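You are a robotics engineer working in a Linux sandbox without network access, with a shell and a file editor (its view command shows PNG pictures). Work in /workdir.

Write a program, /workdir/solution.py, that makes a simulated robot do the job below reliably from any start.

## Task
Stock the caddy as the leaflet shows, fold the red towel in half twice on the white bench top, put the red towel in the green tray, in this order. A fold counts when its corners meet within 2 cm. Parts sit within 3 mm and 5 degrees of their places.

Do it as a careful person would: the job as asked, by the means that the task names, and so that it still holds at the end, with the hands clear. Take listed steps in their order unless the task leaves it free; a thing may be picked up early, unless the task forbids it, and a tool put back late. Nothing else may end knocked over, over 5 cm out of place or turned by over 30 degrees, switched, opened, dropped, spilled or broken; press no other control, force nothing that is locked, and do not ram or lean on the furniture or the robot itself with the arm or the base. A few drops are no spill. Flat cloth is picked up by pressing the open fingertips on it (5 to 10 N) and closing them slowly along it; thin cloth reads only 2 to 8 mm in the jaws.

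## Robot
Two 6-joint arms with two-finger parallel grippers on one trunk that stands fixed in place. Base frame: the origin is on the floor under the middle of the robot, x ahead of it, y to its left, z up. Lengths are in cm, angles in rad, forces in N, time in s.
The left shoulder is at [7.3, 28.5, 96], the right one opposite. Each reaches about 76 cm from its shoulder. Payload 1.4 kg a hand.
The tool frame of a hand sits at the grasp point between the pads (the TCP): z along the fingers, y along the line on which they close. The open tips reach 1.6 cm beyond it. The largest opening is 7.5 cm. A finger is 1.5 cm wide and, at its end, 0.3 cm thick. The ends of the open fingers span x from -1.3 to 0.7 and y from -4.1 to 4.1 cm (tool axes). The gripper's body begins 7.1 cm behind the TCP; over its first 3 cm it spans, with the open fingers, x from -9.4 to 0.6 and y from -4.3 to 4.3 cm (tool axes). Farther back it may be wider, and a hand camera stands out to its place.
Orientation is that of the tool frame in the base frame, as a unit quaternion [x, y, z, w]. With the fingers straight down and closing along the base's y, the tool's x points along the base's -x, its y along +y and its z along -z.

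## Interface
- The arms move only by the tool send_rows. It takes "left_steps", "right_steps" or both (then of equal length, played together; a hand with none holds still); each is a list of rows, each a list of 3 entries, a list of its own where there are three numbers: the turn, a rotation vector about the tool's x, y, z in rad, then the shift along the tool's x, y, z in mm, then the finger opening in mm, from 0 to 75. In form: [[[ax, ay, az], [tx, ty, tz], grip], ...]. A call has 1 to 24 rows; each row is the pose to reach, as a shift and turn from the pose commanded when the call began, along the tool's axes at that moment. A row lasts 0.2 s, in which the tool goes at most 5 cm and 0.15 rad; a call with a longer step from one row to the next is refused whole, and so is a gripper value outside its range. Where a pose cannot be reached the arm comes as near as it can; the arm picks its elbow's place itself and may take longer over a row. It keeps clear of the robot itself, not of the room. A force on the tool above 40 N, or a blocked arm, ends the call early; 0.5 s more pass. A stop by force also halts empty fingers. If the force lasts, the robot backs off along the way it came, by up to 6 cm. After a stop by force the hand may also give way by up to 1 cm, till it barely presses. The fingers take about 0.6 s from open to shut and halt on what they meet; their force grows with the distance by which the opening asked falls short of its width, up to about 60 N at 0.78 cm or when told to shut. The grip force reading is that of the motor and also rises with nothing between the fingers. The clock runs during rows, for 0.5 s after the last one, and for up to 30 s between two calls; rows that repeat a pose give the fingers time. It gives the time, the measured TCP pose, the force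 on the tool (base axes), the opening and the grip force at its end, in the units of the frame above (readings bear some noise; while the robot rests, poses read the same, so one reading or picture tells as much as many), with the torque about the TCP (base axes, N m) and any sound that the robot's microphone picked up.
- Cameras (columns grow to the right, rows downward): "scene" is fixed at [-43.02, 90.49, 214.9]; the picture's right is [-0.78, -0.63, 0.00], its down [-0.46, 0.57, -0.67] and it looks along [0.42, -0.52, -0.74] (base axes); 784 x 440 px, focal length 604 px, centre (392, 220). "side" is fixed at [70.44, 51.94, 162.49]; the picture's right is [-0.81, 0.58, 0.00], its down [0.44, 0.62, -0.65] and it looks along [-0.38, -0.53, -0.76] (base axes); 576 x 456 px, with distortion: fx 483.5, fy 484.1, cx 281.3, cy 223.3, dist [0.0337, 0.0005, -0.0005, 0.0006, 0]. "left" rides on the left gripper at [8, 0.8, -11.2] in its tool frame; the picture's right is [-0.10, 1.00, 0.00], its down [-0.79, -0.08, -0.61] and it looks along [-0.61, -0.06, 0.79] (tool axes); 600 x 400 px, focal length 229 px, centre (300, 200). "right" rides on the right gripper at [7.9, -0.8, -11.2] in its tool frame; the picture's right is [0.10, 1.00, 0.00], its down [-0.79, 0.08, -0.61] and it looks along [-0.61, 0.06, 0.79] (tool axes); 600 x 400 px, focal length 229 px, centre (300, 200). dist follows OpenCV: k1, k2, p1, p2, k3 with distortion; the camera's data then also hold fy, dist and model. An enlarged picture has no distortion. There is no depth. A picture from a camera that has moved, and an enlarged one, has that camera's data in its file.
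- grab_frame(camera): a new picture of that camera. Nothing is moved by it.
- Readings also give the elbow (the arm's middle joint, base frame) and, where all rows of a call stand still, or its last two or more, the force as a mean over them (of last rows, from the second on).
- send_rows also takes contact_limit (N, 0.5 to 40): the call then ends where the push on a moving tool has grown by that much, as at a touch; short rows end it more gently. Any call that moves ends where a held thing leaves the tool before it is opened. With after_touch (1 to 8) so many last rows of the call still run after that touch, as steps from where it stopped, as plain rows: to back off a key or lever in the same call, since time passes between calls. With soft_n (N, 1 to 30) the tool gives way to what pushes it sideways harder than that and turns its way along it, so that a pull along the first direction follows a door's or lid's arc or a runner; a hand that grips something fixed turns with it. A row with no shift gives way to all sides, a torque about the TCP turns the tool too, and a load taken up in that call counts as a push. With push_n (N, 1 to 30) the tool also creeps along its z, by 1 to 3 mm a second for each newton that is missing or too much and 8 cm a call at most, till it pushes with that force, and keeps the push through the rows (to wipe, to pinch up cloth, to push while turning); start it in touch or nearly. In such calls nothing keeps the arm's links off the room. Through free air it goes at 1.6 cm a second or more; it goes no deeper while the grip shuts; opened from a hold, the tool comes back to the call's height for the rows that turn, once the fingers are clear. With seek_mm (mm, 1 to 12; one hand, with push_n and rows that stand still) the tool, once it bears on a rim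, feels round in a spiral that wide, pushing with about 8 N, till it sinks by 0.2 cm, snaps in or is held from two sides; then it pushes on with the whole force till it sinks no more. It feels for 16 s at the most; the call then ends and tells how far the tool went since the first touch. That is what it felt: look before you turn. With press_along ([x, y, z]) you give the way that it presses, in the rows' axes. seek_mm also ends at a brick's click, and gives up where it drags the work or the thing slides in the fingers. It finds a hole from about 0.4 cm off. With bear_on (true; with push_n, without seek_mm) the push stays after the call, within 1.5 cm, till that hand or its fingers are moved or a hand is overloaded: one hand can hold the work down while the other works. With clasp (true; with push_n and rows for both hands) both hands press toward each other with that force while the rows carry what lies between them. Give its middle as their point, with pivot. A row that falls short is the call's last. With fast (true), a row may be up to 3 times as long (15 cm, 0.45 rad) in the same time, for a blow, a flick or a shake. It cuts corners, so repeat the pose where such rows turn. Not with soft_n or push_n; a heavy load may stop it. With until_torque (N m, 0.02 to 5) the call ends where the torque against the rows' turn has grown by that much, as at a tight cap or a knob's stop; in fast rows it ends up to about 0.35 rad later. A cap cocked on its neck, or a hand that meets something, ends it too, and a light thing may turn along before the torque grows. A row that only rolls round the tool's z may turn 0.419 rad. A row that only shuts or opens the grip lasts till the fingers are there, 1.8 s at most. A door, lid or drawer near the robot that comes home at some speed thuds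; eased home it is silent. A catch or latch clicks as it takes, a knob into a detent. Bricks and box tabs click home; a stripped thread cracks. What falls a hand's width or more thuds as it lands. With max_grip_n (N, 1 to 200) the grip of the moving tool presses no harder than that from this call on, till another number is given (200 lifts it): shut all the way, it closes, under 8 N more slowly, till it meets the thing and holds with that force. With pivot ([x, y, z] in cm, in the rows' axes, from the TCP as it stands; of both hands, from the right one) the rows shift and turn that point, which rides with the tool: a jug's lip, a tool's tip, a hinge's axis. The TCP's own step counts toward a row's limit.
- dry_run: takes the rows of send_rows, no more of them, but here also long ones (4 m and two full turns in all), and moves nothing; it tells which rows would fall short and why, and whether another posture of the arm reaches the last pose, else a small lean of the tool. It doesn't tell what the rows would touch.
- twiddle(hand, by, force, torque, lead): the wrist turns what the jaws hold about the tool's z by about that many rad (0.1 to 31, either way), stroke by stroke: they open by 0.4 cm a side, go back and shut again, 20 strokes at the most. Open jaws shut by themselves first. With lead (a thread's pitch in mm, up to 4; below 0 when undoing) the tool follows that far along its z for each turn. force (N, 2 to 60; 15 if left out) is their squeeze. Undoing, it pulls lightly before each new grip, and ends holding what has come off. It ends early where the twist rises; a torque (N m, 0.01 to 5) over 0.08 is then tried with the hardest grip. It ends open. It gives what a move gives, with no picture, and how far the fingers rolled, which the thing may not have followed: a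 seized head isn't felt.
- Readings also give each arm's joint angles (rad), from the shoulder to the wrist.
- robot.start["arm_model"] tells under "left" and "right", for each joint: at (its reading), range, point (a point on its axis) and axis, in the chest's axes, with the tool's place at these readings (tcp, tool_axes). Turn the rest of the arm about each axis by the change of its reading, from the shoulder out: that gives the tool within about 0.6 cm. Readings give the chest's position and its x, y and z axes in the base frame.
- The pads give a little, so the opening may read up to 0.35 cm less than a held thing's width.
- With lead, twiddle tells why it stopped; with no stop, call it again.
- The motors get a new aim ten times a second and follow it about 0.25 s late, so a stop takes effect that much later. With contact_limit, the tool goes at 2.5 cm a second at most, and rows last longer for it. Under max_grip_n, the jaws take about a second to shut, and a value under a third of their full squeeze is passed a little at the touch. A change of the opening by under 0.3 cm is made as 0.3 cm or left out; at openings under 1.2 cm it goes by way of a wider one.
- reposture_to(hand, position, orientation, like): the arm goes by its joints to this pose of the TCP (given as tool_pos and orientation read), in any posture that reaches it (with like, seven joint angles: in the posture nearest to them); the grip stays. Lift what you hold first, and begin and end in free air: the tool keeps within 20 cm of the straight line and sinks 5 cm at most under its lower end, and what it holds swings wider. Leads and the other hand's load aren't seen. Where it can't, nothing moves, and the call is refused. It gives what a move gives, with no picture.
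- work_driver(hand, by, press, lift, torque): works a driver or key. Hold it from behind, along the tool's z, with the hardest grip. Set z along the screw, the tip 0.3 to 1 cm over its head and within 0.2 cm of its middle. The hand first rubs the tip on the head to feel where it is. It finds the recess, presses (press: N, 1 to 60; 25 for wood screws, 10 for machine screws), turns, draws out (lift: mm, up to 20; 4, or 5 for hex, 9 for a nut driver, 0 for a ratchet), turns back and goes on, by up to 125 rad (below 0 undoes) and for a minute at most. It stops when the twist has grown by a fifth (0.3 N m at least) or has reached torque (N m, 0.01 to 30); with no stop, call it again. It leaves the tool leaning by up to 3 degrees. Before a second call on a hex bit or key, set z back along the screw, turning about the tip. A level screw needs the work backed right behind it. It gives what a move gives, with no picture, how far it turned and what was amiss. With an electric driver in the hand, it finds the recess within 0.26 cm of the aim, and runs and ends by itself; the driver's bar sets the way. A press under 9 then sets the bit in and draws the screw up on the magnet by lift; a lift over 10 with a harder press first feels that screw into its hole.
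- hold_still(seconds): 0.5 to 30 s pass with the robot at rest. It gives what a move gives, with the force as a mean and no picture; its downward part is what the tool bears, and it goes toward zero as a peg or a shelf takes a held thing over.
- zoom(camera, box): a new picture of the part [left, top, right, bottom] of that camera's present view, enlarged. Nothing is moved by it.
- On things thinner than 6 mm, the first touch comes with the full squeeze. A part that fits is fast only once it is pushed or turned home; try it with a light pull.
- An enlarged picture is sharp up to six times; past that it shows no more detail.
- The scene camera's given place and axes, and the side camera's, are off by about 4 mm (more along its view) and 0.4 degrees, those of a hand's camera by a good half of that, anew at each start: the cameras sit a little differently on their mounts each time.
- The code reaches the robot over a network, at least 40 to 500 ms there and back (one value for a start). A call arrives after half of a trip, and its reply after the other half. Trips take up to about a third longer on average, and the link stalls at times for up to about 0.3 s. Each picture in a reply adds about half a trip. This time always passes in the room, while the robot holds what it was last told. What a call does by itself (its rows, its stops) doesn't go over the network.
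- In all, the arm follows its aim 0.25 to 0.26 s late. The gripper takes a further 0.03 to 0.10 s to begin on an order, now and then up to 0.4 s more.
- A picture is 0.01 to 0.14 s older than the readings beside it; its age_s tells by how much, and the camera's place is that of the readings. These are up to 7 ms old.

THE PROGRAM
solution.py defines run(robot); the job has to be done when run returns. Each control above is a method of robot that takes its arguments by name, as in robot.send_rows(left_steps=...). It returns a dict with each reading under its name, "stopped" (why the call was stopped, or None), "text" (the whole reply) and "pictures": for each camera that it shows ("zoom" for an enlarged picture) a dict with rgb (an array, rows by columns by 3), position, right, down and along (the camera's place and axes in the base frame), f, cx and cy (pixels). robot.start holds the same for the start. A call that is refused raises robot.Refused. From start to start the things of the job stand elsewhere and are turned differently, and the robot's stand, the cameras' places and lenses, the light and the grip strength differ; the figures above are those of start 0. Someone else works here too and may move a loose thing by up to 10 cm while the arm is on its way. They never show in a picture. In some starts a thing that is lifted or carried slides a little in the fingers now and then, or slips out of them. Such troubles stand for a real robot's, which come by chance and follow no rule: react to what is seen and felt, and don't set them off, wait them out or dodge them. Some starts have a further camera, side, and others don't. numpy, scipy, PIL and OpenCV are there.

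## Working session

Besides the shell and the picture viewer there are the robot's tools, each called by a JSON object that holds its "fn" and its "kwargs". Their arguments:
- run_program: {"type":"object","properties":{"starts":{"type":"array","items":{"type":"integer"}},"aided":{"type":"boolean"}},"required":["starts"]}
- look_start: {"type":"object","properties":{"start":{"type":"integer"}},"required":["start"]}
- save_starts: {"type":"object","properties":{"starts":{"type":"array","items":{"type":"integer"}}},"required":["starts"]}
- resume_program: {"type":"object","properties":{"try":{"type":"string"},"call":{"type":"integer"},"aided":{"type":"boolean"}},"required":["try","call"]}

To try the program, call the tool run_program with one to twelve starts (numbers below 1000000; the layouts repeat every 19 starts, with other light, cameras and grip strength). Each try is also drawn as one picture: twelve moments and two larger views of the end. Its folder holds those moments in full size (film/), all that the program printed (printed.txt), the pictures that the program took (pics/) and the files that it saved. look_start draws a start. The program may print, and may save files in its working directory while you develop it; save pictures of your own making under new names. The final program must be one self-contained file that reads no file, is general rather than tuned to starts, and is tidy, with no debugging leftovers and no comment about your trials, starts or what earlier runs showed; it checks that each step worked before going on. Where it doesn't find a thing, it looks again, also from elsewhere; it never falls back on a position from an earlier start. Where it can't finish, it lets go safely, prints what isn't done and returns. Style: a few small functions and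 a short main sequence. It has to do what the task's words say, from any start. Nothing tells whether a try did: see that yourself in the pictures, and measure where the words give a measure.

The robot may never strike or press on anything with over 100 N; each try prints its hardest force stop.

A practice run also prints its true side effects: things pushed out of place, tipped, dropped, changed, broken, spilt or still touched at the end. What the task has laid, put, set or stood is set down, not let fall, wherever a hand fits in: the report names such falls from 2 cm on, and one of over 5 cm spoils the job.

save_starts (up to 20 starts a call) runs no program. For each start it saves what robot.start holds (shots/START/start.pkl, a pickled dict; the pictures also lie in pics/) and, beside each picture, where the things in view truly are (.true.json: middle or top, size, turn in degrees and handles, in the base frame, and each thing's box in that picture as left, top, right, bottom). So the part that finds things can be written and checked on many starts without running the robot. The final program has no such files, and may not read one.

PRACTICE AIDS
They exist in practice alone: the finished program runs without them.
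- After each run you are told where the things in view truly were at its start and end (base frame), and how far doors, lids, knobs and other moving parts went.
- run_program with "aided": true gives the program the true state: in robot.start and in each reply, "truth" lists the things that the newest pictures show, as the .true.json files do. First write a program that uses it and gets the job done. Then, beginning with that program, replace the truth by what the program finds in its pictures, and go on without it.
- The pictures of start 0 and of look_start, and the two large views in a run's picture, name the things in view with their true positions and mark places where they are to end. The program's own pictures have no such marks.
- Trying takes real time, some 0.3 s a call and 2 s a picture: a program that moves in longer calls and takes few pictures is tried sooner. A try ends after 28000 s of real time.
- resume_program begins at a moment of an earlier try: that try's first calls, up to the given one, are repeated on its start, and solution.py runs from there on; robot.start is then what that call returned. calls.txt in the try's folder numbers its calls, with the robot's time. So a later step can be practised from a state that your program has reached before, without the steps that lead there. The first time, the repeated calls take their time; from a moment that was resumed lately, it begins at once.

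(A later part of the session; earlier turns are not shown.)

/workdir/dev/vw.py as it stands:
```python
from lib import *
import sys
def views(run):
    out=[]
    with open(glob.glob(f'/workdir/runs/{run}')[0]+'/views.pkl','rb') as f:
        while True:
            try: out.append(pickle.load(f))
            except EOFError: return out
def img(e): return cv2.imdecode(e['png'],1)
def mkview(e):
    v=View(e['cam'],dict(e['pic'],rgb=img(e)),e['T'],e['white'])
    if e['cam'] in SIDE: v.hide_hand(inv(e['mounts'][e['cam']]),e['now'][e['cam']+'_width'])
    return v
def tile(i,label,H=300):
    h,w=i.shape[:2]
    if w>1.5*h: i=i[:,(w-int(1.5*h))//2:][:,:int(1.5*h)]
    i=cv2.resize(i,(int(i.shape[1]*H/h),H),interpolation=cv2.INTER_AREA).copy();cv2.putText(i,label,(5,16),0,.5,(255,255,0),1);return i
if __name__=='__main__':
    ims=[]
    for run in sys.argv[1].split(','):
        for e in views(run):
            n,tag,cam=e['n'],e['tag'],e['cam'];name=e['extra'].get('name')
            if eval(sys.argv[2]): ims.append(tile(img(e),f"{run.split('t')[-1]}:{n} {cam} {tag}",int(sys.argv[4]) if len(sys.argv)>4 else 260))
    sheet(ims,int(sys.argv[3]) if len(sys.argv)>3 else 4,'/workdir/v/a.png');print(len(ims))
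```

View /workdir/start0/pics/000_side.png

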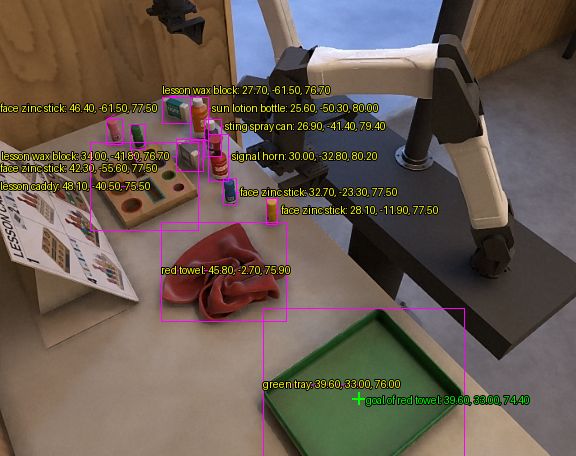

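```bash
cd /workdir && ls runs/011_start0 runs/011_start0/film | head -40; cut -c1-260 runs/011_start0/log.txt | tail -32; nproc; free -g
```

```text
runs/011_start0:
calls.txt
film
film.png
log.txt
pics
printed.txt
solution.py
views.pkl

runs/011_start0/film:
00_0s.png
01_26s.png
02_51s.png
03_85s.png
04_108s.png
05_137s.png
06_172s.png
07_214s.png
08_264s.png
09_365s.png
10_450s.png
11_540s.png
[332 347 p52]   seated True (array([-0.1 ,  0.1 , -2.25]), 0)
[332 347 p52] STOCKED
[337 353 p55] start w 7.49 7.45 35.4 3.0 74.3 | 50.2 2.0 74.3 | 61.0 -5.3 77.5 | 36.0 -15.7 74.3 0.35 79.5 tips
[344 357 p56] over left w 3.61 7.45 35.4 3.0 74.3 | 50.2 2.0 74.3 | 61.0 -5.3 77.5 | 36.0 -15.7 74.3 0.35 79.5 tips
[350 367 p56] STOP stopped in row 5 (left hand): the held thing left the tool; the commanded pose is now the measured one
[353 373 p56] pinched left w 0.42 7.45 36.1 2.8 77.6 | 50.2 2.0 74.3 | 61.0 -5.2 77.5 | 36.0 -15.8 74.3 0.35 79.6 tips [36.5  2.5 76.1]
[359 385 p57] over right w 0.42 4.03 35.8 3.7 77.9 | 50.0 2.1 74.3 | 61.0 -5.3 77.5 | 36.0 -15.8 74.3 0.36 79.8 tips [36.4  2.7 76.8]
[366 400 p57] pinched right w 0.42 0.34 35.8 3.7 77.9 | 50.0 2.1 74.3 | 61.2 -7.4 77.3 | 35.2 -15.7 76.2 0.35 79.6 tips [36.4  2.7 76.8] [ 36.7 -14.5  76.2]
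[376 420 p58] hang1 w 0.42 0.3 34.5 15.5 106.6 | 38.2 18.8 82.2 | 37.7 -21.9 79.2 | 33.3 -23.6 104.6 0.13 108.3 tips [ 35.   15.  105.3] [ 34.9 -22.6 105. ]
[385 439 p58] laid1 w 0.42 0.3 25.7 15.1 76.1 | 52.8 18.4 74.6 | 53.8 -23.4 74.3 | 24.7 -23.9 74.8 0.92 76.4 tips [25.4 15.1 74.6] [ 26.  -22.9  74.6]
[406 471 p61] flat1 w 7.49 7.49 24.2 16.5 75.5 | 53.1 18.4 74.6 | 53.9 -23.4 74.3 | 24.8 -23.7 74.3 0.97 75.5 tips
[406 471 p61] not flat
[418 489 p61] lift2 w 0.38 0.34 26.1 17.4 74.9 | 51.8 18.3 74.6 | 52.7 -23.4 74.3 | 26.9 -24.1 74.3 0.91 77.4 tips [39.  15.4 76. ] [ 39.9 -22.1  76.1]
[421 498 p62] hang2 w 0.38 0.34 38.3 17.1 77.9 | 40.2 17.1 77.9 | 40.3 -23.7 77.9 | 37.5 -23.4 77.9 0.13 92.4 tips [39.3 14.8 91.1] [ 39.1 -22.3  91.1]
[426 514 p62] fold1 held w 0.34 0.34 43.1 17.7 74.3 | 43.8 17.5 75.3 | 43.3 -24.0 74.6 | 42.4 -24.1 74.3 0.5 77.2 tips [30.3 14.5 75.9] [ 30.1 -22.1  75.9]
[434 524 p65] fold1 w 7.45 7.49 43.1 17.7 74.3 | 43.8 17.5 75.3 | 43.3 -24.0 74.6 | 42.4 -24.1 74.3 0.5 76.6 tips
[434 524 p65] F1 [-0.7  0.2 -1. ] [-0.9 -0.1 -0.3]
[442 530 p66] over3 w 7.45 5.51 43.1 17.7 74.3 | 43.8 17.5 75.3 | 43.3 -24.0 74.6 | 42.4 -24.1 74.3 0.5 76.6 tips
[454 556 p66] lift3a w 7.45 0.61 41.2 16.9 74.3 | 41.9 16.8 75.3 | 41.4 -23.2 74.7 | 40.8 -23.2 74.3 0.47 78.1 tips [30.5 -2.7 76.6]
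[462 571 p67] over3b w 5.43 0.61 41.2 16.9 74.3 | 41.9 16.8 75.3 | 41.4 -23.2 74.7 | 40.8 -23.2 74.3 0.47 78.1 tips [30.5 -2.7 76.6]
[469 592 p68] lift3b w 0.76 0.61 42.3 15.5 74.3 | 43.2 14.8 75.2 | 43.1 -21.0 74.7 | 42.1 -21.9 74.5 0.44 78.6 tips [41.4 -2.6 75.6] [30.5 -2.7 76.6]
[476 614 p71] hang3 w 0.72 0.61 42.0 -1.8 77.3 | 43.2 -0.7 79.2 | 46.9 -4.7 80.6 | 44.5 -3.7 77.6 0.08 99.6 tips [41.2 -2.3 97. ] [30.1 -2.6 96.9]
[483 636 p72] fold2 held w 0.72 0.61 42.9 9.7 74.8 | 43.9 8.3 75.8 | 47.7 3.2 74.7 | 44.6 9.1 74.3 0.28 78.7 tips [41.7 -9.8 75.8] [30.4 -9.9 75.6]
[503 681 p75] fold2 w 7.49 7.49 42.2 10.6 74.8 | 43.3 9.2 75.8 | 47.4 4.4 74.8 | 44.0 10.0 74.3 0.3 76.6 tips
[503 681 p75] F2 8.1 [[-2.0, 2.0, -0.1], [-0.9, 0.6, 0.9], [3.2, -4.1, -0.1], [-0.2, 1.4, -0.6]]
[513 700 p76] under4 w 6.0 7.49 42.1 10.1 74.8 | 43.2 8.8 76.0 | 47.4 4.4 74.7 | 43.9 9.7 74.3 0.3 76.7 tips
[516 724 p77] pinch4 w 0.72 7.49 41.4 8.2 75.0 | 43.3 7.1 77.1 | 47.6 3.9 74.7 | 43.3 8.8 74.3 0.27 78.0 tips [37.8  5.4 74.7]
[521 764 p78] lift4 w 0.65 7.49 41.2 -4.7 99.3 | 42.9 -6.2 102.2 | 31.9 -2.5 79.0 | 38.3 -2.2 97.1 0.11 102.2 tips [37.3 -7.4 98.3]
[526 807 p79] hang5 w 0.65 7.49 49.8 36.1 100.0 | 51.6 39.0 102.9 | 50.3 27.1 80.7 | 47.7 33.0 97.7 0.1 103.7 tips [ 52.3  32.7 100.2]
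[531 861 p80] tray held w 0.65 7.49 30.1 36.2 75.3 | 30.5 38.9 77.9 | 44.8 27.2 74.7 | 36.1 32.8 74.8 0.25 79.3 tips [32.2 32.6 76.3]
[540 887 p82] end w 7.49 7.49 29.0 37.7 74.7 | 30.0 39.1 75.0 | 44.8 27.2 74.7 | 36.3 32.9 74.8 0.27 78.1 tips
[540 887 p82] END 19.0 [[-6.0, 3.5, -0.1], [-5.0, 4.9, 0.2], [9.8, -7.0, -0.1], [1.3, -1.3, 0.0]] K [-5.54  0.98]
2
               total        used        free      shared  buff/cache   available
Mem:               3           0           3           0           0           3
Swap:              0           0           0
```

```bash
cd /workdir/dev && cat s1.py; python3 vw.py 011_start8,011_start6 "tag=='sight' and n%2==1" 5 250; grep -h "NOTE" ../runs/011*/log.txt | cut -c1-190 | sed 's/\[[^]]*\]//' | sort | uniq -c | sort -rn | head -12
```

```text
from vw import *
def prep(e):
    v=mkview(e);return v
ims=[]
for run,ns in (('011_start8',(50,51,52)),('011_start6',(33,34)),('011_start4',(51,52,53))):
    V=views(run)
    for n in ns:
        e=V[n];v=prep(e);name=e['extra']['name'];held=e['extra']['item'];T=e['at']['right']
        class R: at=lambda s,h:T
        prior=np.diag(np.square([0.015, 0.1, 0.015, 0.5, 0.2, 0.5]));out=[]
        for swing, slide in grid([0, -0.12, 0.12, -0.26, 0.26], [0, 0.8, 1.6]).reshape(-1, 2):
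            guess = pose(turn=(0, swing, 0)) @ held @ pose(-UP * slide)
            x, _, share = fit_outline(v, item_outline(name, guess), T, prior, 0.45);out.append((share,pose(x[3:], x[:3]) @ guess))
        print(run,n,name,np.array([o[0] for o in out]))
        im=draw(v,item_outline(name),T@held,1,col=(255,255,0));b=max(out,key=lambda o:o[0]);im=draw(v,item_outline(name),T@b[1],1,im=im)
        ims.append(tile(im,f'{run} {n}',400))
sheet(ims,3,'/workdir/v/a.png')
15
      1  NOTE right roached as far as the arm can: row 1 (row 1: the arm would meet the robot's body; short by 0.7 cm and 0.0 rad) take
      1  NOTE right proached as far as the arm can: row 7 (row 7: the arm would meet the other arm; short by 1.7 cm and 0.087 rad) hang2
      1  NOTE right proached as far as the arm can: row 3 (row 3: the arm would meet the other arm; short by 1.5 cm and 0.052 rad) over3b
      1  NOTE right approached as far as the arm can: row 5 (row 5: the arm would meet the other arm; short by 1.0 cm and 0.0 rad) flat1
      1  NOTE right approached as far as the arm can: row 5 (row 5: the arm would meet the other arm; short by 0.4 cm and 0.0 rad) flat1
      1  NOTE right approached as far as the arm can: row 3 (row 3: the arm would meet the other arm; short by 0.4 cm and 0.0 rad) fold1 held
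      1  NOTE left  proached as far as the arm can: row 9 (row 9: the arm would meet the other arm; short by 0.5 cm and 0.035 rad) pinched right
      1  NOTE left  proached as far as the arm can: row 6 (row 6: the arm would meet the other arm; short by 0.5 cm and 0.017 rad) pinched right
      1  NOTE left  proached as far as the arm can: row 5 (row 5: the arm would meet the other arm; short by 1.4 cm and 0.052 rad) flat1
      1  NOTE left  proached as far as the arm can: row 10 (row 10: the arm would meet the other arm; short by 0.6 cm and 0.0 rad) hang1
      1  NOTE left  proached as far as the arm can: row 1 (row 1: the arm would meet the other arm; short by 1.2 cm and 0.017 rad) lift2
      1  NOTE left  oached as far as the arm can: row 19 (row 19: the arm would meet the other arm; short by 0.3 cm and 0.017 rad) hang2
```

View /workdir/v/a.png

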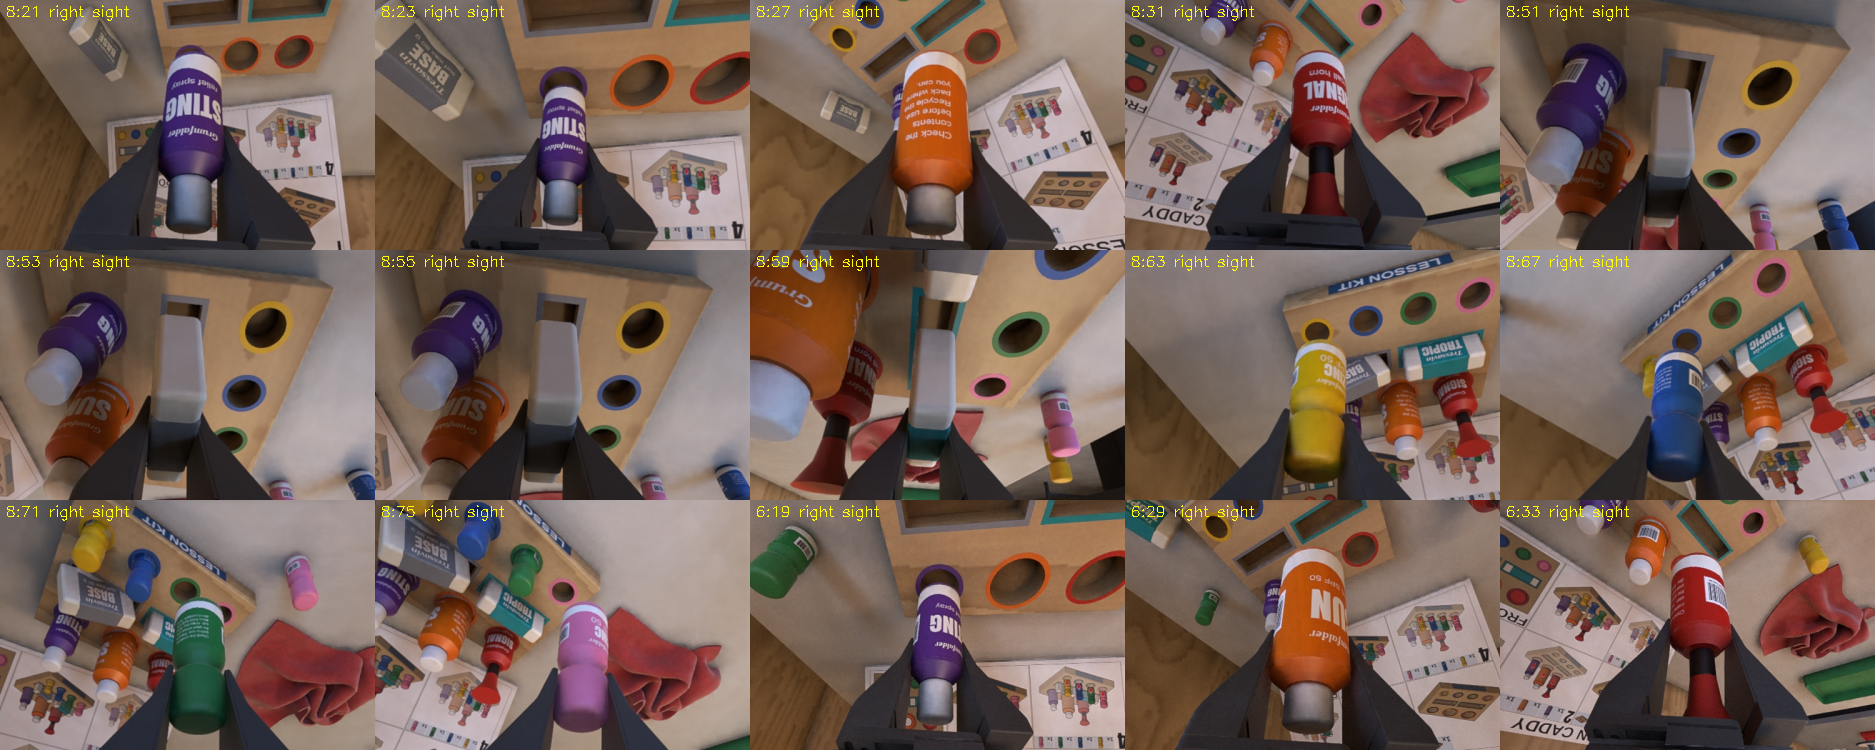

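```bash
cd /workdir/runs && grep -h "sight" 00[5-7]*/log.txt 011*/log.txt | wc -l; for d in 005* 006* 007* 011*; do awk -v d=$d '/ take /{name=$5} /sight/{print d, name, $0}' $d/log.txt; done > /tmp/sights.txt; python3 - <<'E'
import re
for l in open('/tmp/sights.txt'):
    m=re.search(r'dheld \[(.*?)\] (\S+) err (\[.*?\]|None) tilt (\S+) (\S+)',l)
    if not m: print(l[:100].strip());continue
    d=[float(v) for v in m[1].split()];e=[float(v) for v in m[3][1:-1].split()] if m[3]!='None' else [0,0,0]
    if max(map(abs,d))>.55 or float(m[2])>5 or abs(e[2])>.75 or (m[5]!='None' and abs(float(m[4])-float(m[5]))>4): print(l.split()[0],l.split()[1],re.search(r'p\d+',l)[0],'NOITEM' in l,d,m[2],'err',e,'tilt est/true',m[4],m[5])
E
```

```text
598
006_start0 spray [60 105 p17]   sight NO CADDY
006_start0 spray [70 124 p21]   sight NO CADDY
006_start0 spray [80 141 p25]   sight NO CADDY
006_start0 spray [90 162 p29]   sight NO CADDY
006_start0 spray [100 180 p33]   sight NO CADDY
006_start0 spray [110 200 p37]   sight NO CADDY
006_start0 spray [120 225 p41]   sight NO CADDY
006_start0 spray [130 246 p45]   sight NO CADDY
006_start1 lotion p28 False [0.56, 0.19, 0.09] 0.9 err [0.16, -0.09, 0.64] tilt est/true 1.2 1
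006_start1 horn p34 False [0.09, 0.06, -0.07] 0.9 err [0.12, -0.09, -0.12] tilt est/true 1.0 6
006_start11 yellow p42 False [-0.02, -0.02, 0.02] 0.2 err [0.36, -0.02, -0.18] tilt est/true 1.2 7
006_start11 yellow p43 False [0.06, -0.06, -0.01] 1.1 err [0.23, 0.09, -0.16] tilt est/true 1.7 6
006_start12 spray [61 97 p19]   sight NO CADDY
006_start12 spray [71 118 p23]   sight NO CADDY
006_start12 spray [81 138 p27]   sight NO CADDY
006_start12 spray [91 158 p31]   sight NO CADDY
006_start12 spray [101 181 p35]   sight NO CADDY
006_start12 spray [111 200 p39]   sight NO CADDY
006_start12 spray [122 220 p43]   sight NO CADDY
006_start12 spray [132 237 p47]   sight NO CADDY
006_start14 spray [59 94 p19]   sight NO CADDY
006_start14 spray [70 114 p23]   sight NO CADDY
006_start14 spray [80 133 p27]   sight NO CADDY
006_start14 spray [90 153 p31]   sight NO CADDY
006_start14 spray [101 178 p35]   sight NO CADDY
006_start14 spray [111 198 p39]   sight NO CADDY
006_start14 spray [121 218 p43]   sight NO CADDY
006_start14 spray [131 236 p47]   sight NO CADDY
006_start15 spray [64 117 p22]   sight NO CADDY
006_start15 spray [74 135 p26]   sight NO CADDY
006_start15 spray [83 156 p30]   sight NO CADDY
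006_start15 spray [93 178 p34]   sight NO CADDY
006_start15 spray [102 198 p38]   sight NO CADDY
006_start15 spray [112 223 p42]   sight NO CADDY
006_start15 spray [121 247 p46]   sight NO CADDY
006_start15 spray [131 267 p50]   sight NO CADDY
006_start2 spray [72 104 p19]   sight NO CADDY
006_start2 spray [86 132 p23]   sight NO CADDY
006_start2 spray [99 158 p27]   sight NO CADDY
006_start2 spray [112 187 p31]   sight NO CADDY
006_start2 spray [126 213 p35]   sight NO CADDY
006_start2 spray [139 232 p39]   sight NO CADDY
006_start2 spray [152 256 p43]   sight NO CADDY
006_start2 spray [165 282 p47]   sight NO CADDY
006_start7 lotion [124 191 p26]   sight NO CADDY
006_start7 lotion [138 224 p31]   sight NO CADDY
006_start7 lotion [152 253 p36]   sight NO CADDY
006_start7 pink [485 935 p79]   sight NO CADDY
006_start7 pink [501 967 p84]   sight NO CADDY
006_start7 pink [517 997 p89]   sight NO CADDY
006_start7 pink [533 1038 p94]   sight NO CADDY
006_start7 pink [549 1075 p99]   sight NO CADDY
006_start7 pink [565 1113 p104]   sight NO CADDY
006_start7 pink [581 1145 p109]   sight NO CADDY
006_start7 pink [597 1174 p114]   sight NO CADDY
006_start9 spray [55 84 p16]   sight NO CADDY
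006_start9 spray [66 102 p20]   sight NO CADDY
006_start9 spray [76 121 p24]   sight NO CADDY
006_start9 spray [86 141 p28]   sight NO CADDY
006_start9 spray [96 164 p32]   sight NO CADDY
006_start9 spray [106 190 p36]   sight NO CADDY
006_start9 spray [117 208 p40]   sight NO CADDY
006_start9 spray [127 226 p44]   sight NO CADDY
007_start0 teal p40 False [-0.08, 0.09, 0.1] 0.6 err [-9.67, 6.17, 20.08] tilt est/true 3.1 0
007_start0 yellow p44 False [0.1, 0.03, -0.17] 0.8 err [-9.82, 11.28, 19.89] tilt est/true 2.3 0
007_start0 blue p48 False [0.15, -0.11, -0.12] 1.1 err [-7.33, 12.25, 19.61] tilt est/true 2.3 0
007_start0 green p52 False [-0.14, -0.08, -0.03] 1.8 err [-7.89, 11.12, 19.86] tilt est/true 0.9 0
007_start0 pink p60 False [0.16, -0.03, -0.14] 0.4 err [-9.25, 0.81, 19.75] tilt est/true 2.9 0
007_start14 spray [55 104 p16]   sight NO CADDY
007_start14 spray p20 False [0.54, 0.01, 0.53] 6.0 err [0.49, -0.19, -0.3] tilt est/true 15.9 11
007_start15 spray p16 False [-0.09, 0.06, 1.04] 5.4 err [0.27, -0.02, 0.07] tilt est/true 7.3 11
007_start15 spray [55 109 p16] NOTE right of reach, approached as far as the arm can: row 6 (row 6:
007_start15 spray [56 112 p17]   sight NO CADDY
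007_start15 spray p21 False [0.36, -0.08, 0.85] 3.9 err [0.16, 0.04, 0.07] tilt est/true 9.1 11
007_start15 spray [72 147 p22]   sight NO CADDY
007_start15 spray p26 False [0.39, -0.05, 1.18] 3.9 err [0.13, -0.04, 0.08] tilt est/true 9.0 12
007_start15 spray [87 177 p27]   sight NO CADDY
007_start15 spray p31 False [0.44, -0.09, 1.18] 4.1 err [0.36, -0.15, 0.03] tilt est/true 8.8 12
007_start15 spray [102 210 p32]   sight NO CADDY
007_start15 spray p36 False [0.38, -0.05, 1.12] 4.0 err [0.19, -0.08, 0.07] tilt est/true 9.2 12
007_start15 spray [117 243 p37]   sight NO CADDY
007_start15 spray p41 False [0.79, 0.01, 1.46] 3.8 err [-0.0, -0.07, 0.12] tilt est/true 9.1 11
007_start15 spray [132 275 p42]   sight NO CADDY
007_start15 right [135 278 p42] NOTE right r as the arm can: row 1 (row 1: the arm can't take that p
007_start15 right p46 False [0.53, 0.02, 1.5] 4.4 err [0.05, 0.02, 0.15] tilt est/true 8.3 11
007_start15 right [145 299 p47]   sight NO CADDY
007_start15 right p51 False [0.74, -0.08, 1.56] 4.1 err [0.13, -0.07, 0.07] tilt est/true 8.7 11
007_start15 right [160 329 p52]   sight NO CADDY
007_start15 right [174 354 p55] NOTE heard heard: thud sight
007_start18 teal p33 False [-0.08, -0.0, 0.04] 0.8 err [-9.3, 13.23, 20.12] tilt est/true 10.7 0
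007_start18 yellow p37 False [-0.09, -0.01, 0.11] 0.7 err [-0.59, 4.47, 20.22] tilt est/true 10.9 0
007_start18 blue p41 False [0.03, -0.22, 0.06] 1.9 err [-9.7, 1.25, 19.27] tilt est/true 1.2 0
007_start18 green p45 False [0.1, -0.14, 0.06] 2.3 err [-9.31, -0.5, 19.18] tilt est/true 15.1 0
007_start18 green p46 False [0.25, -0.01, -0.29] 5.8 err [0.12, -0.15, -0.1] tilt est/true 5.8 2
007_start18 green p47 False [-0.87, 0.14, 0.68] 18.9 err [-0.03, -0.02, -0.29] tilt est/true 19.1 4
007_start18 pink p50 False [-0.11, -0.06, 0.07] 0.7 err [-7.56, -0.41, 19.43] tilt est/true 2.0 0
007_start2 spray p19 False [-0.41, 0.07, 0.57] 2.8 err [0.45, 0.01, -0.28] tilt est/true 12.5 15
007_start2 teal p37 False [-0.03, -0.08, 0.07] 1.1 err [-10.09, 2.58, 20.27] tilt est/true 6.5 0
007_start2 yellow p42 False [-0.19, 0.02, 0.07] 0.6 err [-8.84, 6.37, 20.13] tilt est/true 3.4 0
007_start2 blue p46 False [-0.08, 0.15, -0.04] 1.3 err [-8.94, 0.55, 19.12] tilt est/true 2.5 0
007_start2 green p50 False [-0.06, -0.01, 0.01] 1.2 err [-8.6, -0.34, 18.85] tilt est/true 2.2 0
007_start2 pink p54 False [-0.23, -0.04, 0.02] 2.8 err [-7.72, -1.01, 19.43] tilt est/true 7.8 0
007_start3 blue p41 False [-0.1, -0.04, -0.01] 1.7 err [-8.0, 11.24, 19.38] tilt est/true 1.6 0
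007_start3 green p45 False [0.19, -0.09, -0.08] 0.2 err [-9.53, 0.72, 19.48] tilt est/true 3.0 0
007_start3 pink p49 False [0.07, -0.12, -0.05] 0.8 err [-8.91, 0.11, 19.72] tilt est/true 1.7 0
007_start5 teal p37 False [-0.08, -0.13, -0.06] 0.3 err [-9.49, 13.18, 20.44] tilt est/true 10.5 0
007_start5 teal p38 False [-0.2, 0.01, 0.58] 2.4 err [0.18, -0.02, -0.04] tilt est/true 2.4 2
007_start5 blue p46 False [-0.01, 0.06, -0.09] 0.7 err [-9.7, 1.78, 19.69] tilt est/true 1.7 0
007_start5 green p50 False [0.13, 0.12, -0.03] 0.8 err [-8.7, 0.67, 19.54] tilt est/true 3.4 0
007_start5 pink p54 False [-0.03, 0.15, -0.07] 0.6 err [-8.31, -0.81, 19.37] tilt est/true 3.0 0
007_start7 teal p32 False [0.08, 0.16, -0.04] 1.2 err [-9.39, 13.31, 20.09] tilt est/true 10.3 0
007_start7 yellow p36 False [-0.05, 0.09, 0.0] 0.4 err [-1.07, -0.19, 20.17] tilt est/true 3.3 0
007_start7 blue p42 False [0.1, -0.07, 0.0] 1.1 err [-9.75, 1.43, 19.57] tilt est/true 2.0 0
007_start7 green p46 False [-0.02, -0.03, -0.07] 1.1 err [-8.92, 0.36, 19.45] tilt est/true 1.5 0
007_start7 pink p50 False [-0.13, -0.04, -0.12] 3.0 err [-8.53, -1.29, 19.81] tilt est/true 14.2 0
007_start8 teal p50 False [-0.1, -0.09, -0.07] 1.0 err [-9.48, 5.18, 20.3] tilt est/true 10.0 0
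007_start8 blue p58 False [0.11, -0.01, -0.1] 1.6 err [-8.09, 11.36, 19.66] tilt est/true 1.1 0
007_start8 green p62 False [-0.02, -0.11, -0.03] 1.6 err [-9.68, 1.12, 19.73] tilt est/true 1.9 0
007_start8 pink p66 False [0.02, 0.05, -0.07] 1.4 err [-9.06, 0.5, 19.67] tilt est/true 1.2 0
007_start9 spray p16 False [0.65, 0.06, -0.0] 8.8 err [0.33, -0.01, -0.56] tilt est/true 21.5 12
007_start9 spray p17 False [-0.13, 0.02, 0.08] 2.0 err [0.39, -0.03, -0.41] tilt est/true 1.8 9
007_start9 spray p18 False [-1.39, -0.0, 0.29] 16.2 err [0.16, 0.01, 0.12] tilt est/true 16.7 8
007_start9 lotion p21 False [-0.08, 0.12, 0.67] 4.1 err [0.04, 0.02, 0.04] tilt est/true 8.3 11
007_start9 teal p33 False [0.18, -0.09, 0.04] 0.9 err [-8.45, 5.07, 20.74] tilt est/true 10.9 0
007_start9 blue p41 False [-0.09, 0.03, 0.02] 0.6 err [-9.6, 1.89, 19.67] tilt est/true 2.2 0
007_start9 green p45 False [-0.08, -0.06, -0.02] 1.7 err [-9.12, 0.38, 19.89] tilt est/true 1.0 0
007_start9 pink p49 False [-0.01, 0.06, -0.11] 0.7 err [-8.27, -0.04, 19.84] tilt est/true 2.2 0
011_start0 teal p34 False [-0.01, -0.03, -0.05] 0.7 err [-9.65, 6.21, 20.47] tilt est/true 4.0 0
011_start0 yellow p38 False [0.1, 0.01, -0.16] 0.8 err [-9.99, 11.56, 20.19] tilt est/true 2.1 0
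011_start0 blue p42 False [0.18, -0.03, -0.09] 0.6 err [-7.37, 12.07, 19.47] tilt est/true 3.6 0
011_start0 green p46 False [-0.03, -0.13, -0.13] 1.6 err [-8.1, 11.22, 19.66] tilt est/true 1.0 0
011_start0 pink p50 False [0.51, 0.02, -0.24] 1.6 err [-9.62, 0.83, 19.15] tilt est/true 1.2 0
011_start12 spray p19 False [0.36, 0.03, 0.04] 4.6 err [0.2, -0.03, -0.35] tilt est/true 16.8 12
011_start12 horn p29 False [-0.62, 0.04, 0.84] 7.0 err [-0.28, 0.16, 0.37] tilt est/true 19.2 27
011_start12 horn p30 False [0.66, 0.06, -0.4] 10.2 err [0.03, 0.06, -0.05] tilt est/true 10.1 8
011_start12 horn p32 False [-0.36, -0.05, 0.16] 5.6 err [-0.06, 0.11, -0.01] tilt est/true 6.5 2
011_start12 grey p41 False [0.45, 0.0, -0.21] 7.3 err [0.06, 0.14, -0.27] tilt est/true 7.6 2
011_start12 teal p47 False [0.18, 0.13, 0.29] 1.2 err [-9.41, 13.57, 19.54] tilt est/true 4.0 0
011_start12 yellow p51 False [-0.18, 0.08, 0.04] 2.8 err [-8.7, 9.21, 20.71] tilt est/true 1.2 0
011_start12 blue p55 False [0.04, 0.08, 0.01] 0.6 err [-9.26, 1.11, 19.21] tilt est/true 2.4 0
011_start12 green p59 False [0.02, 0.0, 0.01] 0.5 err [-8.87, 0.62, 19.67] tilt est/true 3.2 0
011_start12 pink p63 False [0.07, -0.09, 0.01] 1.6 err [-8.27, -0.6, 19.77] tilt est/true 2.0 0
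011_start14 spray p17 False [-0.61, -0.33, 0.32] 6.9 err [0.19, 0.02, 0.11] tilt est/true 6.4 1
011_start14 teal p34 False [0.27, -0.03, 0.11] 0.4 err [-8.4, 4.94, 20.71] tilt est/true 17.4 0
011_start14 blue p42 False [-0.02, -0.01, -0.02] 2.2 err [-9.6, 1.33, 19.79] tilt est/true 0.5 0
011_start14 green p46 False [0.33, -0.05, -0.13] 4.7 err [-9.91, 9.82, 19.63] tilt est/true 27.6 0
011_start14 green p48 False [0.13, 0.05, -0.23] 3.0 err [0.22, -0.04, -0.15] tilt est/true 2.8 7
011_start14 green p49 False [-0.04, -0.1, 0.01] 0.8 err [0.2, 0.02, -0.11] tilt est/true 1.0 10
011_start14 green p50 False [0.04, 0.15, -0.03] 0.1 err [0.27, 0.01, -0.04] tilt est/true 0.3 10
011_start14 green p51 False [-0.04, -0.14, 0.03] 0.3 err [0.24, 0.03, -0.11] tilt est/true 0.8 10
011_start14 green p52 False [0.05, 0.11, -0.01] 0.3 err [0.29, -0.08, -0.11] tilt est/true 1.0 11
011_start14 green p53 False [-0.04, -0.1, -0.02] 0.3 err [0.15, 0.05, -0.11] tilt est/true 0.4 11
011_start14 pink p57 False [-0.11, -0.03, -0.05] 3.1 err [-8.32, -0.47, 19.1] tilt est/true 1.2 0
011_start18 horn p25 False [-1.8, -0.18, 0.56] 13.4 err [0.22, 0.12, -0.14] tilt est/true 9.7 7
011_start18 horn p26 False [1.21, 0.11, -0.06] 10.5 err [0.03, 0.07, -0.21] tilt est/true 10.7 15
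011_start18 horn p27 False [0.52, -0.15, 0.04] 7.1 err [0.42, 0.43, -0.53] tilt est/true 7.1 5
011_start18 horn p28 False [-0.27, -0.17, 0.04] 5.4 err [0.22, 0.13, -0.44] tilt est/true 5.3 3
011_start18 horn p29 False [1.16, -0.05, -0.91] 10.8 err [0.08, -0.2, -0.18] tilt est/true 10.6 13
011_start18 yellow p40 False [-0.12, 0.12, 0.06] 1.3 err [-0.31, 5.47, 20.25] tilt est/true 11.4 0
011_start18 blue p44 False [-0.15, -0.08, 0.03] 2.8 err [-8.75, 10.52, 19.51] tilt est/true 0.1 0
011_start18 green p48 False [0.13, -0.2, 0.02] 0.7 err [-8.94, -0.14, 19.25] tilt est/true 9.7 0
011_start18 pink p53 False [-0.06, -0.1, 0.06] 0.8 err [-7.56, -0.49, 19.27] tilt est/true 1.9 0
011_start2 spray p19 False [-0.47, -0.19, 0.56] 3.3 err [0.47, -0.04, -0.22] tilt est/true 12.0 15
011_start2 teal p38 False [-0.01, -0.04, -0.04] 0.9 err [-9.41, 3.16, 20.74] tilt est/true 8.0 0
011_start2 yellow p42 False [-0.03, 0.14, 0.11] 0.2 err [-8.77, 6.72, 20.17] tilt est/true 2.9 0
011_start2 blue p46 False [0.02, 0.1, 0.07] 0.2 err [-9.1, 0.58, 19.03] tilt est/true 3.2 0
011_start2 green p50 False [-0.1, 0.08, 0.03] 0.7 err [-8.18, -0.4, 19.07] tilt est/true 3.0 0
011_start2 pink p54 False [-0.26, -0.04, 0.02] 3.7 err [-7.61, -0.64, 19.4] tilt est/true 6.2 0
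011_start3 teal p33 False [-0.01, -0.14, -0.05] 0.3 err [-8.97, 14.17, 20.32] tilt est/true 10.3 0
011_start3 blue p41 False [-0.21, -0.07, -0.03] 2.8 err [-8.11, 11.27, 19.64] tilt est/true 0.5 0
011_start3 green p45 False [-0.06, -0.14, -0.02] 1.0 err [-8.6, 10.13, 19.56] tilt est/true 0.8 0
011_start3 pink p49 False [0.07, -0.1, -0.04] 0.9 err [-8.9, 0.47, 19.7] tilt est/true 1.8 0
011_start4 horn p27 False [-0.01, 0.01, 0.07] 1.3 err [0.19, 0.03, -0.31] tilt est/true 1.5 6
011_start4 teal p39 False [0.11, -0.19, -0.05] 0.4 err [-9.11, 5.33, 20.89] tilt est/true 10.8 0
011_start4 blue p48 False [-0.09, 0.02, -0.03] 2.1 err [-8.22, 11.3, 19.46] tilt est/true 2.4 0
011_start4 green p52 False [-0.02, -0.21, -0.28] 0.6 err [-9.01, 10.28, 19.99] tilt est/true 17.0 0
011_start4 green p53 False [0.71, 0.03, -0.42] 18.6 err [0.24, -0.03, -0.27] tilt est/true 18.6 1
011_start4 green p54 False [0.05, 0.0, -0.04] 0.5 err [0.35, -0.06, -0.21] tilt est/true 0.9 20
011_start4 green p55 False [-0.02, -0.09, 0.07] 0.3 err [0.38, -0.07, -0.25] tilt est/true 0.8 20
011_start4 green p56 False [-0.06, 0.03, 0.04] 1.0 err [0.36, -0.06, -0.25] tilt est/true 1.4 20
011_start4 green p57 False [0.05, 0.1, -0.02] 0.7 err [0.39, -0.06, -0.21] tilt est/true 0.2 19
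011_start4 green p58 False [0.01, -0.1, -0.07] 0.8 err [0.33, -0.07, -0.26] tilt est/true 1.3 18
011_start4 green p59 False [0.01, 0.01, -0.04] 0.1 err [0.25, -0.06, -0.23] tilt est/true 0.8 17
011_start4 green p60 False [0.04, -0.07, -0.01] 0.3 err [0.21, -0.01, -0.28] tilt est/true 0.2 17
011_start4 green p65 False [-0.24, -0.12, 0.15] 5.4 err [-8.99, 10.33, 19.33] tilt est/true 10.2 0
011_start4 green p66 False [-0.36, 0.06, 0.21] 9.1 err [-0.06, 0.21, -0.29] tilt est/true 9.0 5
011_start4 pink p69 False [0.21, -0.16, -0.14] 0.9 err [-9.05, 0.05, 19.72] tilt est/true 1.8 0
011_start6 horn p34 False [-0.65, -0.15, 0.09] 5.3 err [0.22, -0.29, -0.18] tilt est/true 1.5 6
011_start6 horn p35 False [1.93, -0.11, 1.19] 8.2 err [-0.15, -0.7, -1.72] tilt est/true 8.4 7
011_start7 yellow p36 False [-0.12, 0.03, 0.07] 0.5 err [-1.07, -0.24, 20.26] tilt est/true 3.0 0
011_start7 blue p42 False [0.0, -0.17, 0.0] 1.5 err [-9.6, 1.45, 19.59] tilt est/true 1.6 0
011_start7 green p46 False [0.0, -0.04, 0.05] 1.4 err [-8.61, 0.56, 19.57] tilt est/true 4.0 0
011_start7 pink p50 False [-0.18, -0.15, -0.01] 3.0 err [-8.21, -1.15, 19.83] tilt est/true 14.2 0
011_start8 horn p32 False [-0.73, -0.06, 0.16] 6.0 err [-0.02, -0.18, -0.04] tilt est/true 2.8 7
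011_start8 grey p52 False [-0.87, -0.05, 1.76] 13.2 err [-0.01, 0.77, -1.58] tilt est/true 13.4 4
011_start8 grey p53 False [-0.18, -0.02, 0.08] 0.9 err [0.07, 0.43, -1.76] tilt est/true 0.8 14
011_start8 grey p54 False [0.15, 0.03, -0.05] 0.4 err [0.07, 0.35, -1.73] tilt est/true 0.7 15
011_start8 grey p55 False [0.06, -0.06, -0.05] 2.7 err [0.09, 0.35, -1.62] tilt est/true 3.0 14
011_start8 grey p56 False [-0.14, 0.02, 0.61] 1.0 err [0.04, 0.65, -2.23] tilt est/true 0.5 11
011_start8 teal p59 False [-0.18, -0.19, -0.12] 0.8 err [-9.23, 5.6, 19.42] tilt est/true 10.4 19
011_start8 blue p68 False [0.16, 0.01, -0.15] 1.8 err [-8.18, 11.32, 19.76] tilt est/true 1.0 0
011_start8 green p72 False [-0.15, -0.08, -0.01] 1.6 err [-9.69, 1.02, 19.66] tilt est/true 1.9 0
011_start8 pink p76 False [0.01, -0.1, -0.12] 2.2 err [-9.09, 0.35, 19.77] tilt est/true 0.5 0
011_start9 blue p43 False [0.02, -0.03, -0.04] 1.5 err [-9.74, 1.56, 19.82] tilt est/true 2.0 0
011_start9 green p47 False [-0.05, -0.1, 0.0] 1.8 err [-9.03, 0.17, 19.5] tilt est/true 1.7 0
011_start9 pink p52 False [-0.01, 0.01, -0.12] 1.6 err [-8.41, -0.17, 19.94] tilt est/true 1.1 0awk: fatal: cannot open file `005_start0/log.txt' for reading: No such file or directory
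awk: fatal: cannot open file `005_start12/log.txt' for reading: No such file or directory
awk: fatal: cannot open file `005_start13/log.txt' for reading: No such file or directory
awk: fatal: cannot open file `005_start14/log.txt' for reading: No such file or directory
awk: fatal: cannot open file `005_start18/log.txt' for reading: No such file or directory
awk: fatal: cannot open file `005_start2/log.txt' for reading: No such file or directory
awk: fatal: cannot open file `005_start3/log.txt' for reading: No such file or directory
awk: fatal: cannot open file `005_start4/log.txt' for reading: No such file or directory
awk: fatal: cannot open file `005_start7/log.txt' for reading: No such file or directory
awk: fatal: cannot open file `005_start9/log.txt' for reading: No such file or directory
```

```bash
cd /workdir/runs && for d in 006* 007* 011*; do awk -v d=$d '/STOCKED|FAILED| start w /{exit} / take /{name=$5} /left the tool|thud/{print d, name, substr($0,1,70)}' $d/log.txt; done | head -20; grep -B3 -A3 "left the tool" 011_start15/log.txt | head -24 | cut -c1-200; grep -n "left the tool" 011_start15/calls.txt | head -3 | cut -c1-300
```

```text
007_start6 horn [118 208 p26] NOTE heard heard: thud survey
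011_start15 teal [192 198 p31] STOP stopped in row 5 (right hand): the held thing left 
011_start15 teal [212 217 p35] STOP stopped in row 6 (right hand): the held thing left 
011_start6 lotion [91 105 p22] STOP stopped in row 7 (right hand): the held thing left t
[176 185 p29]   lower True [-0.03 -0.01  0.96] [ 0.02 -0.15  0.69] [ 0.2   0.03 -0.26] [ 0.01 -0.12 -0.92] [ 0.09 -0.03 -1.78] 6 true (array([-0.4 ,  0.  , -1.85]), 5)
[182 190 p30]   seated True (array([-0.2 , -0.1 , -2.25]), 0)
[190 197 p31] take teal True 2.15 35.7 moved [ 0.05 -0.01] tilt 7
[192 198 p31] STOP stopped in row 5 (right hand): the held thing left the tool; the commanded pose is now the measured one
[201 207 p34] survey {'teal': [37.1, -60.0], 'yellow': [39.4, -39.2], 'blue': [54.7, -20.6], 'green': [46.2, -47.3], 'pink': [40.2, -26.3]}
[210 215 p35] take teal True 2.15 36.1 moved [0.01 0.11] tilt 7
[212 217 p35] STOP stopped in row 6 (right hand): the held thing left the tool; the commanded pose is now the measured one
[232 240 p44] survey {'teal': [34.8, -55.3], 'yellow': [39.4, -39.2], 'blue': [54.7, -20.6], 'green': [46.3, -47.2], 'pink': [40.2, -26.3]}
[242 249 p46] LOOKAGAIN teal None
[242 249 p46] take teal False 3.99 0.1 moved [0. 0.] tilt 12
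```

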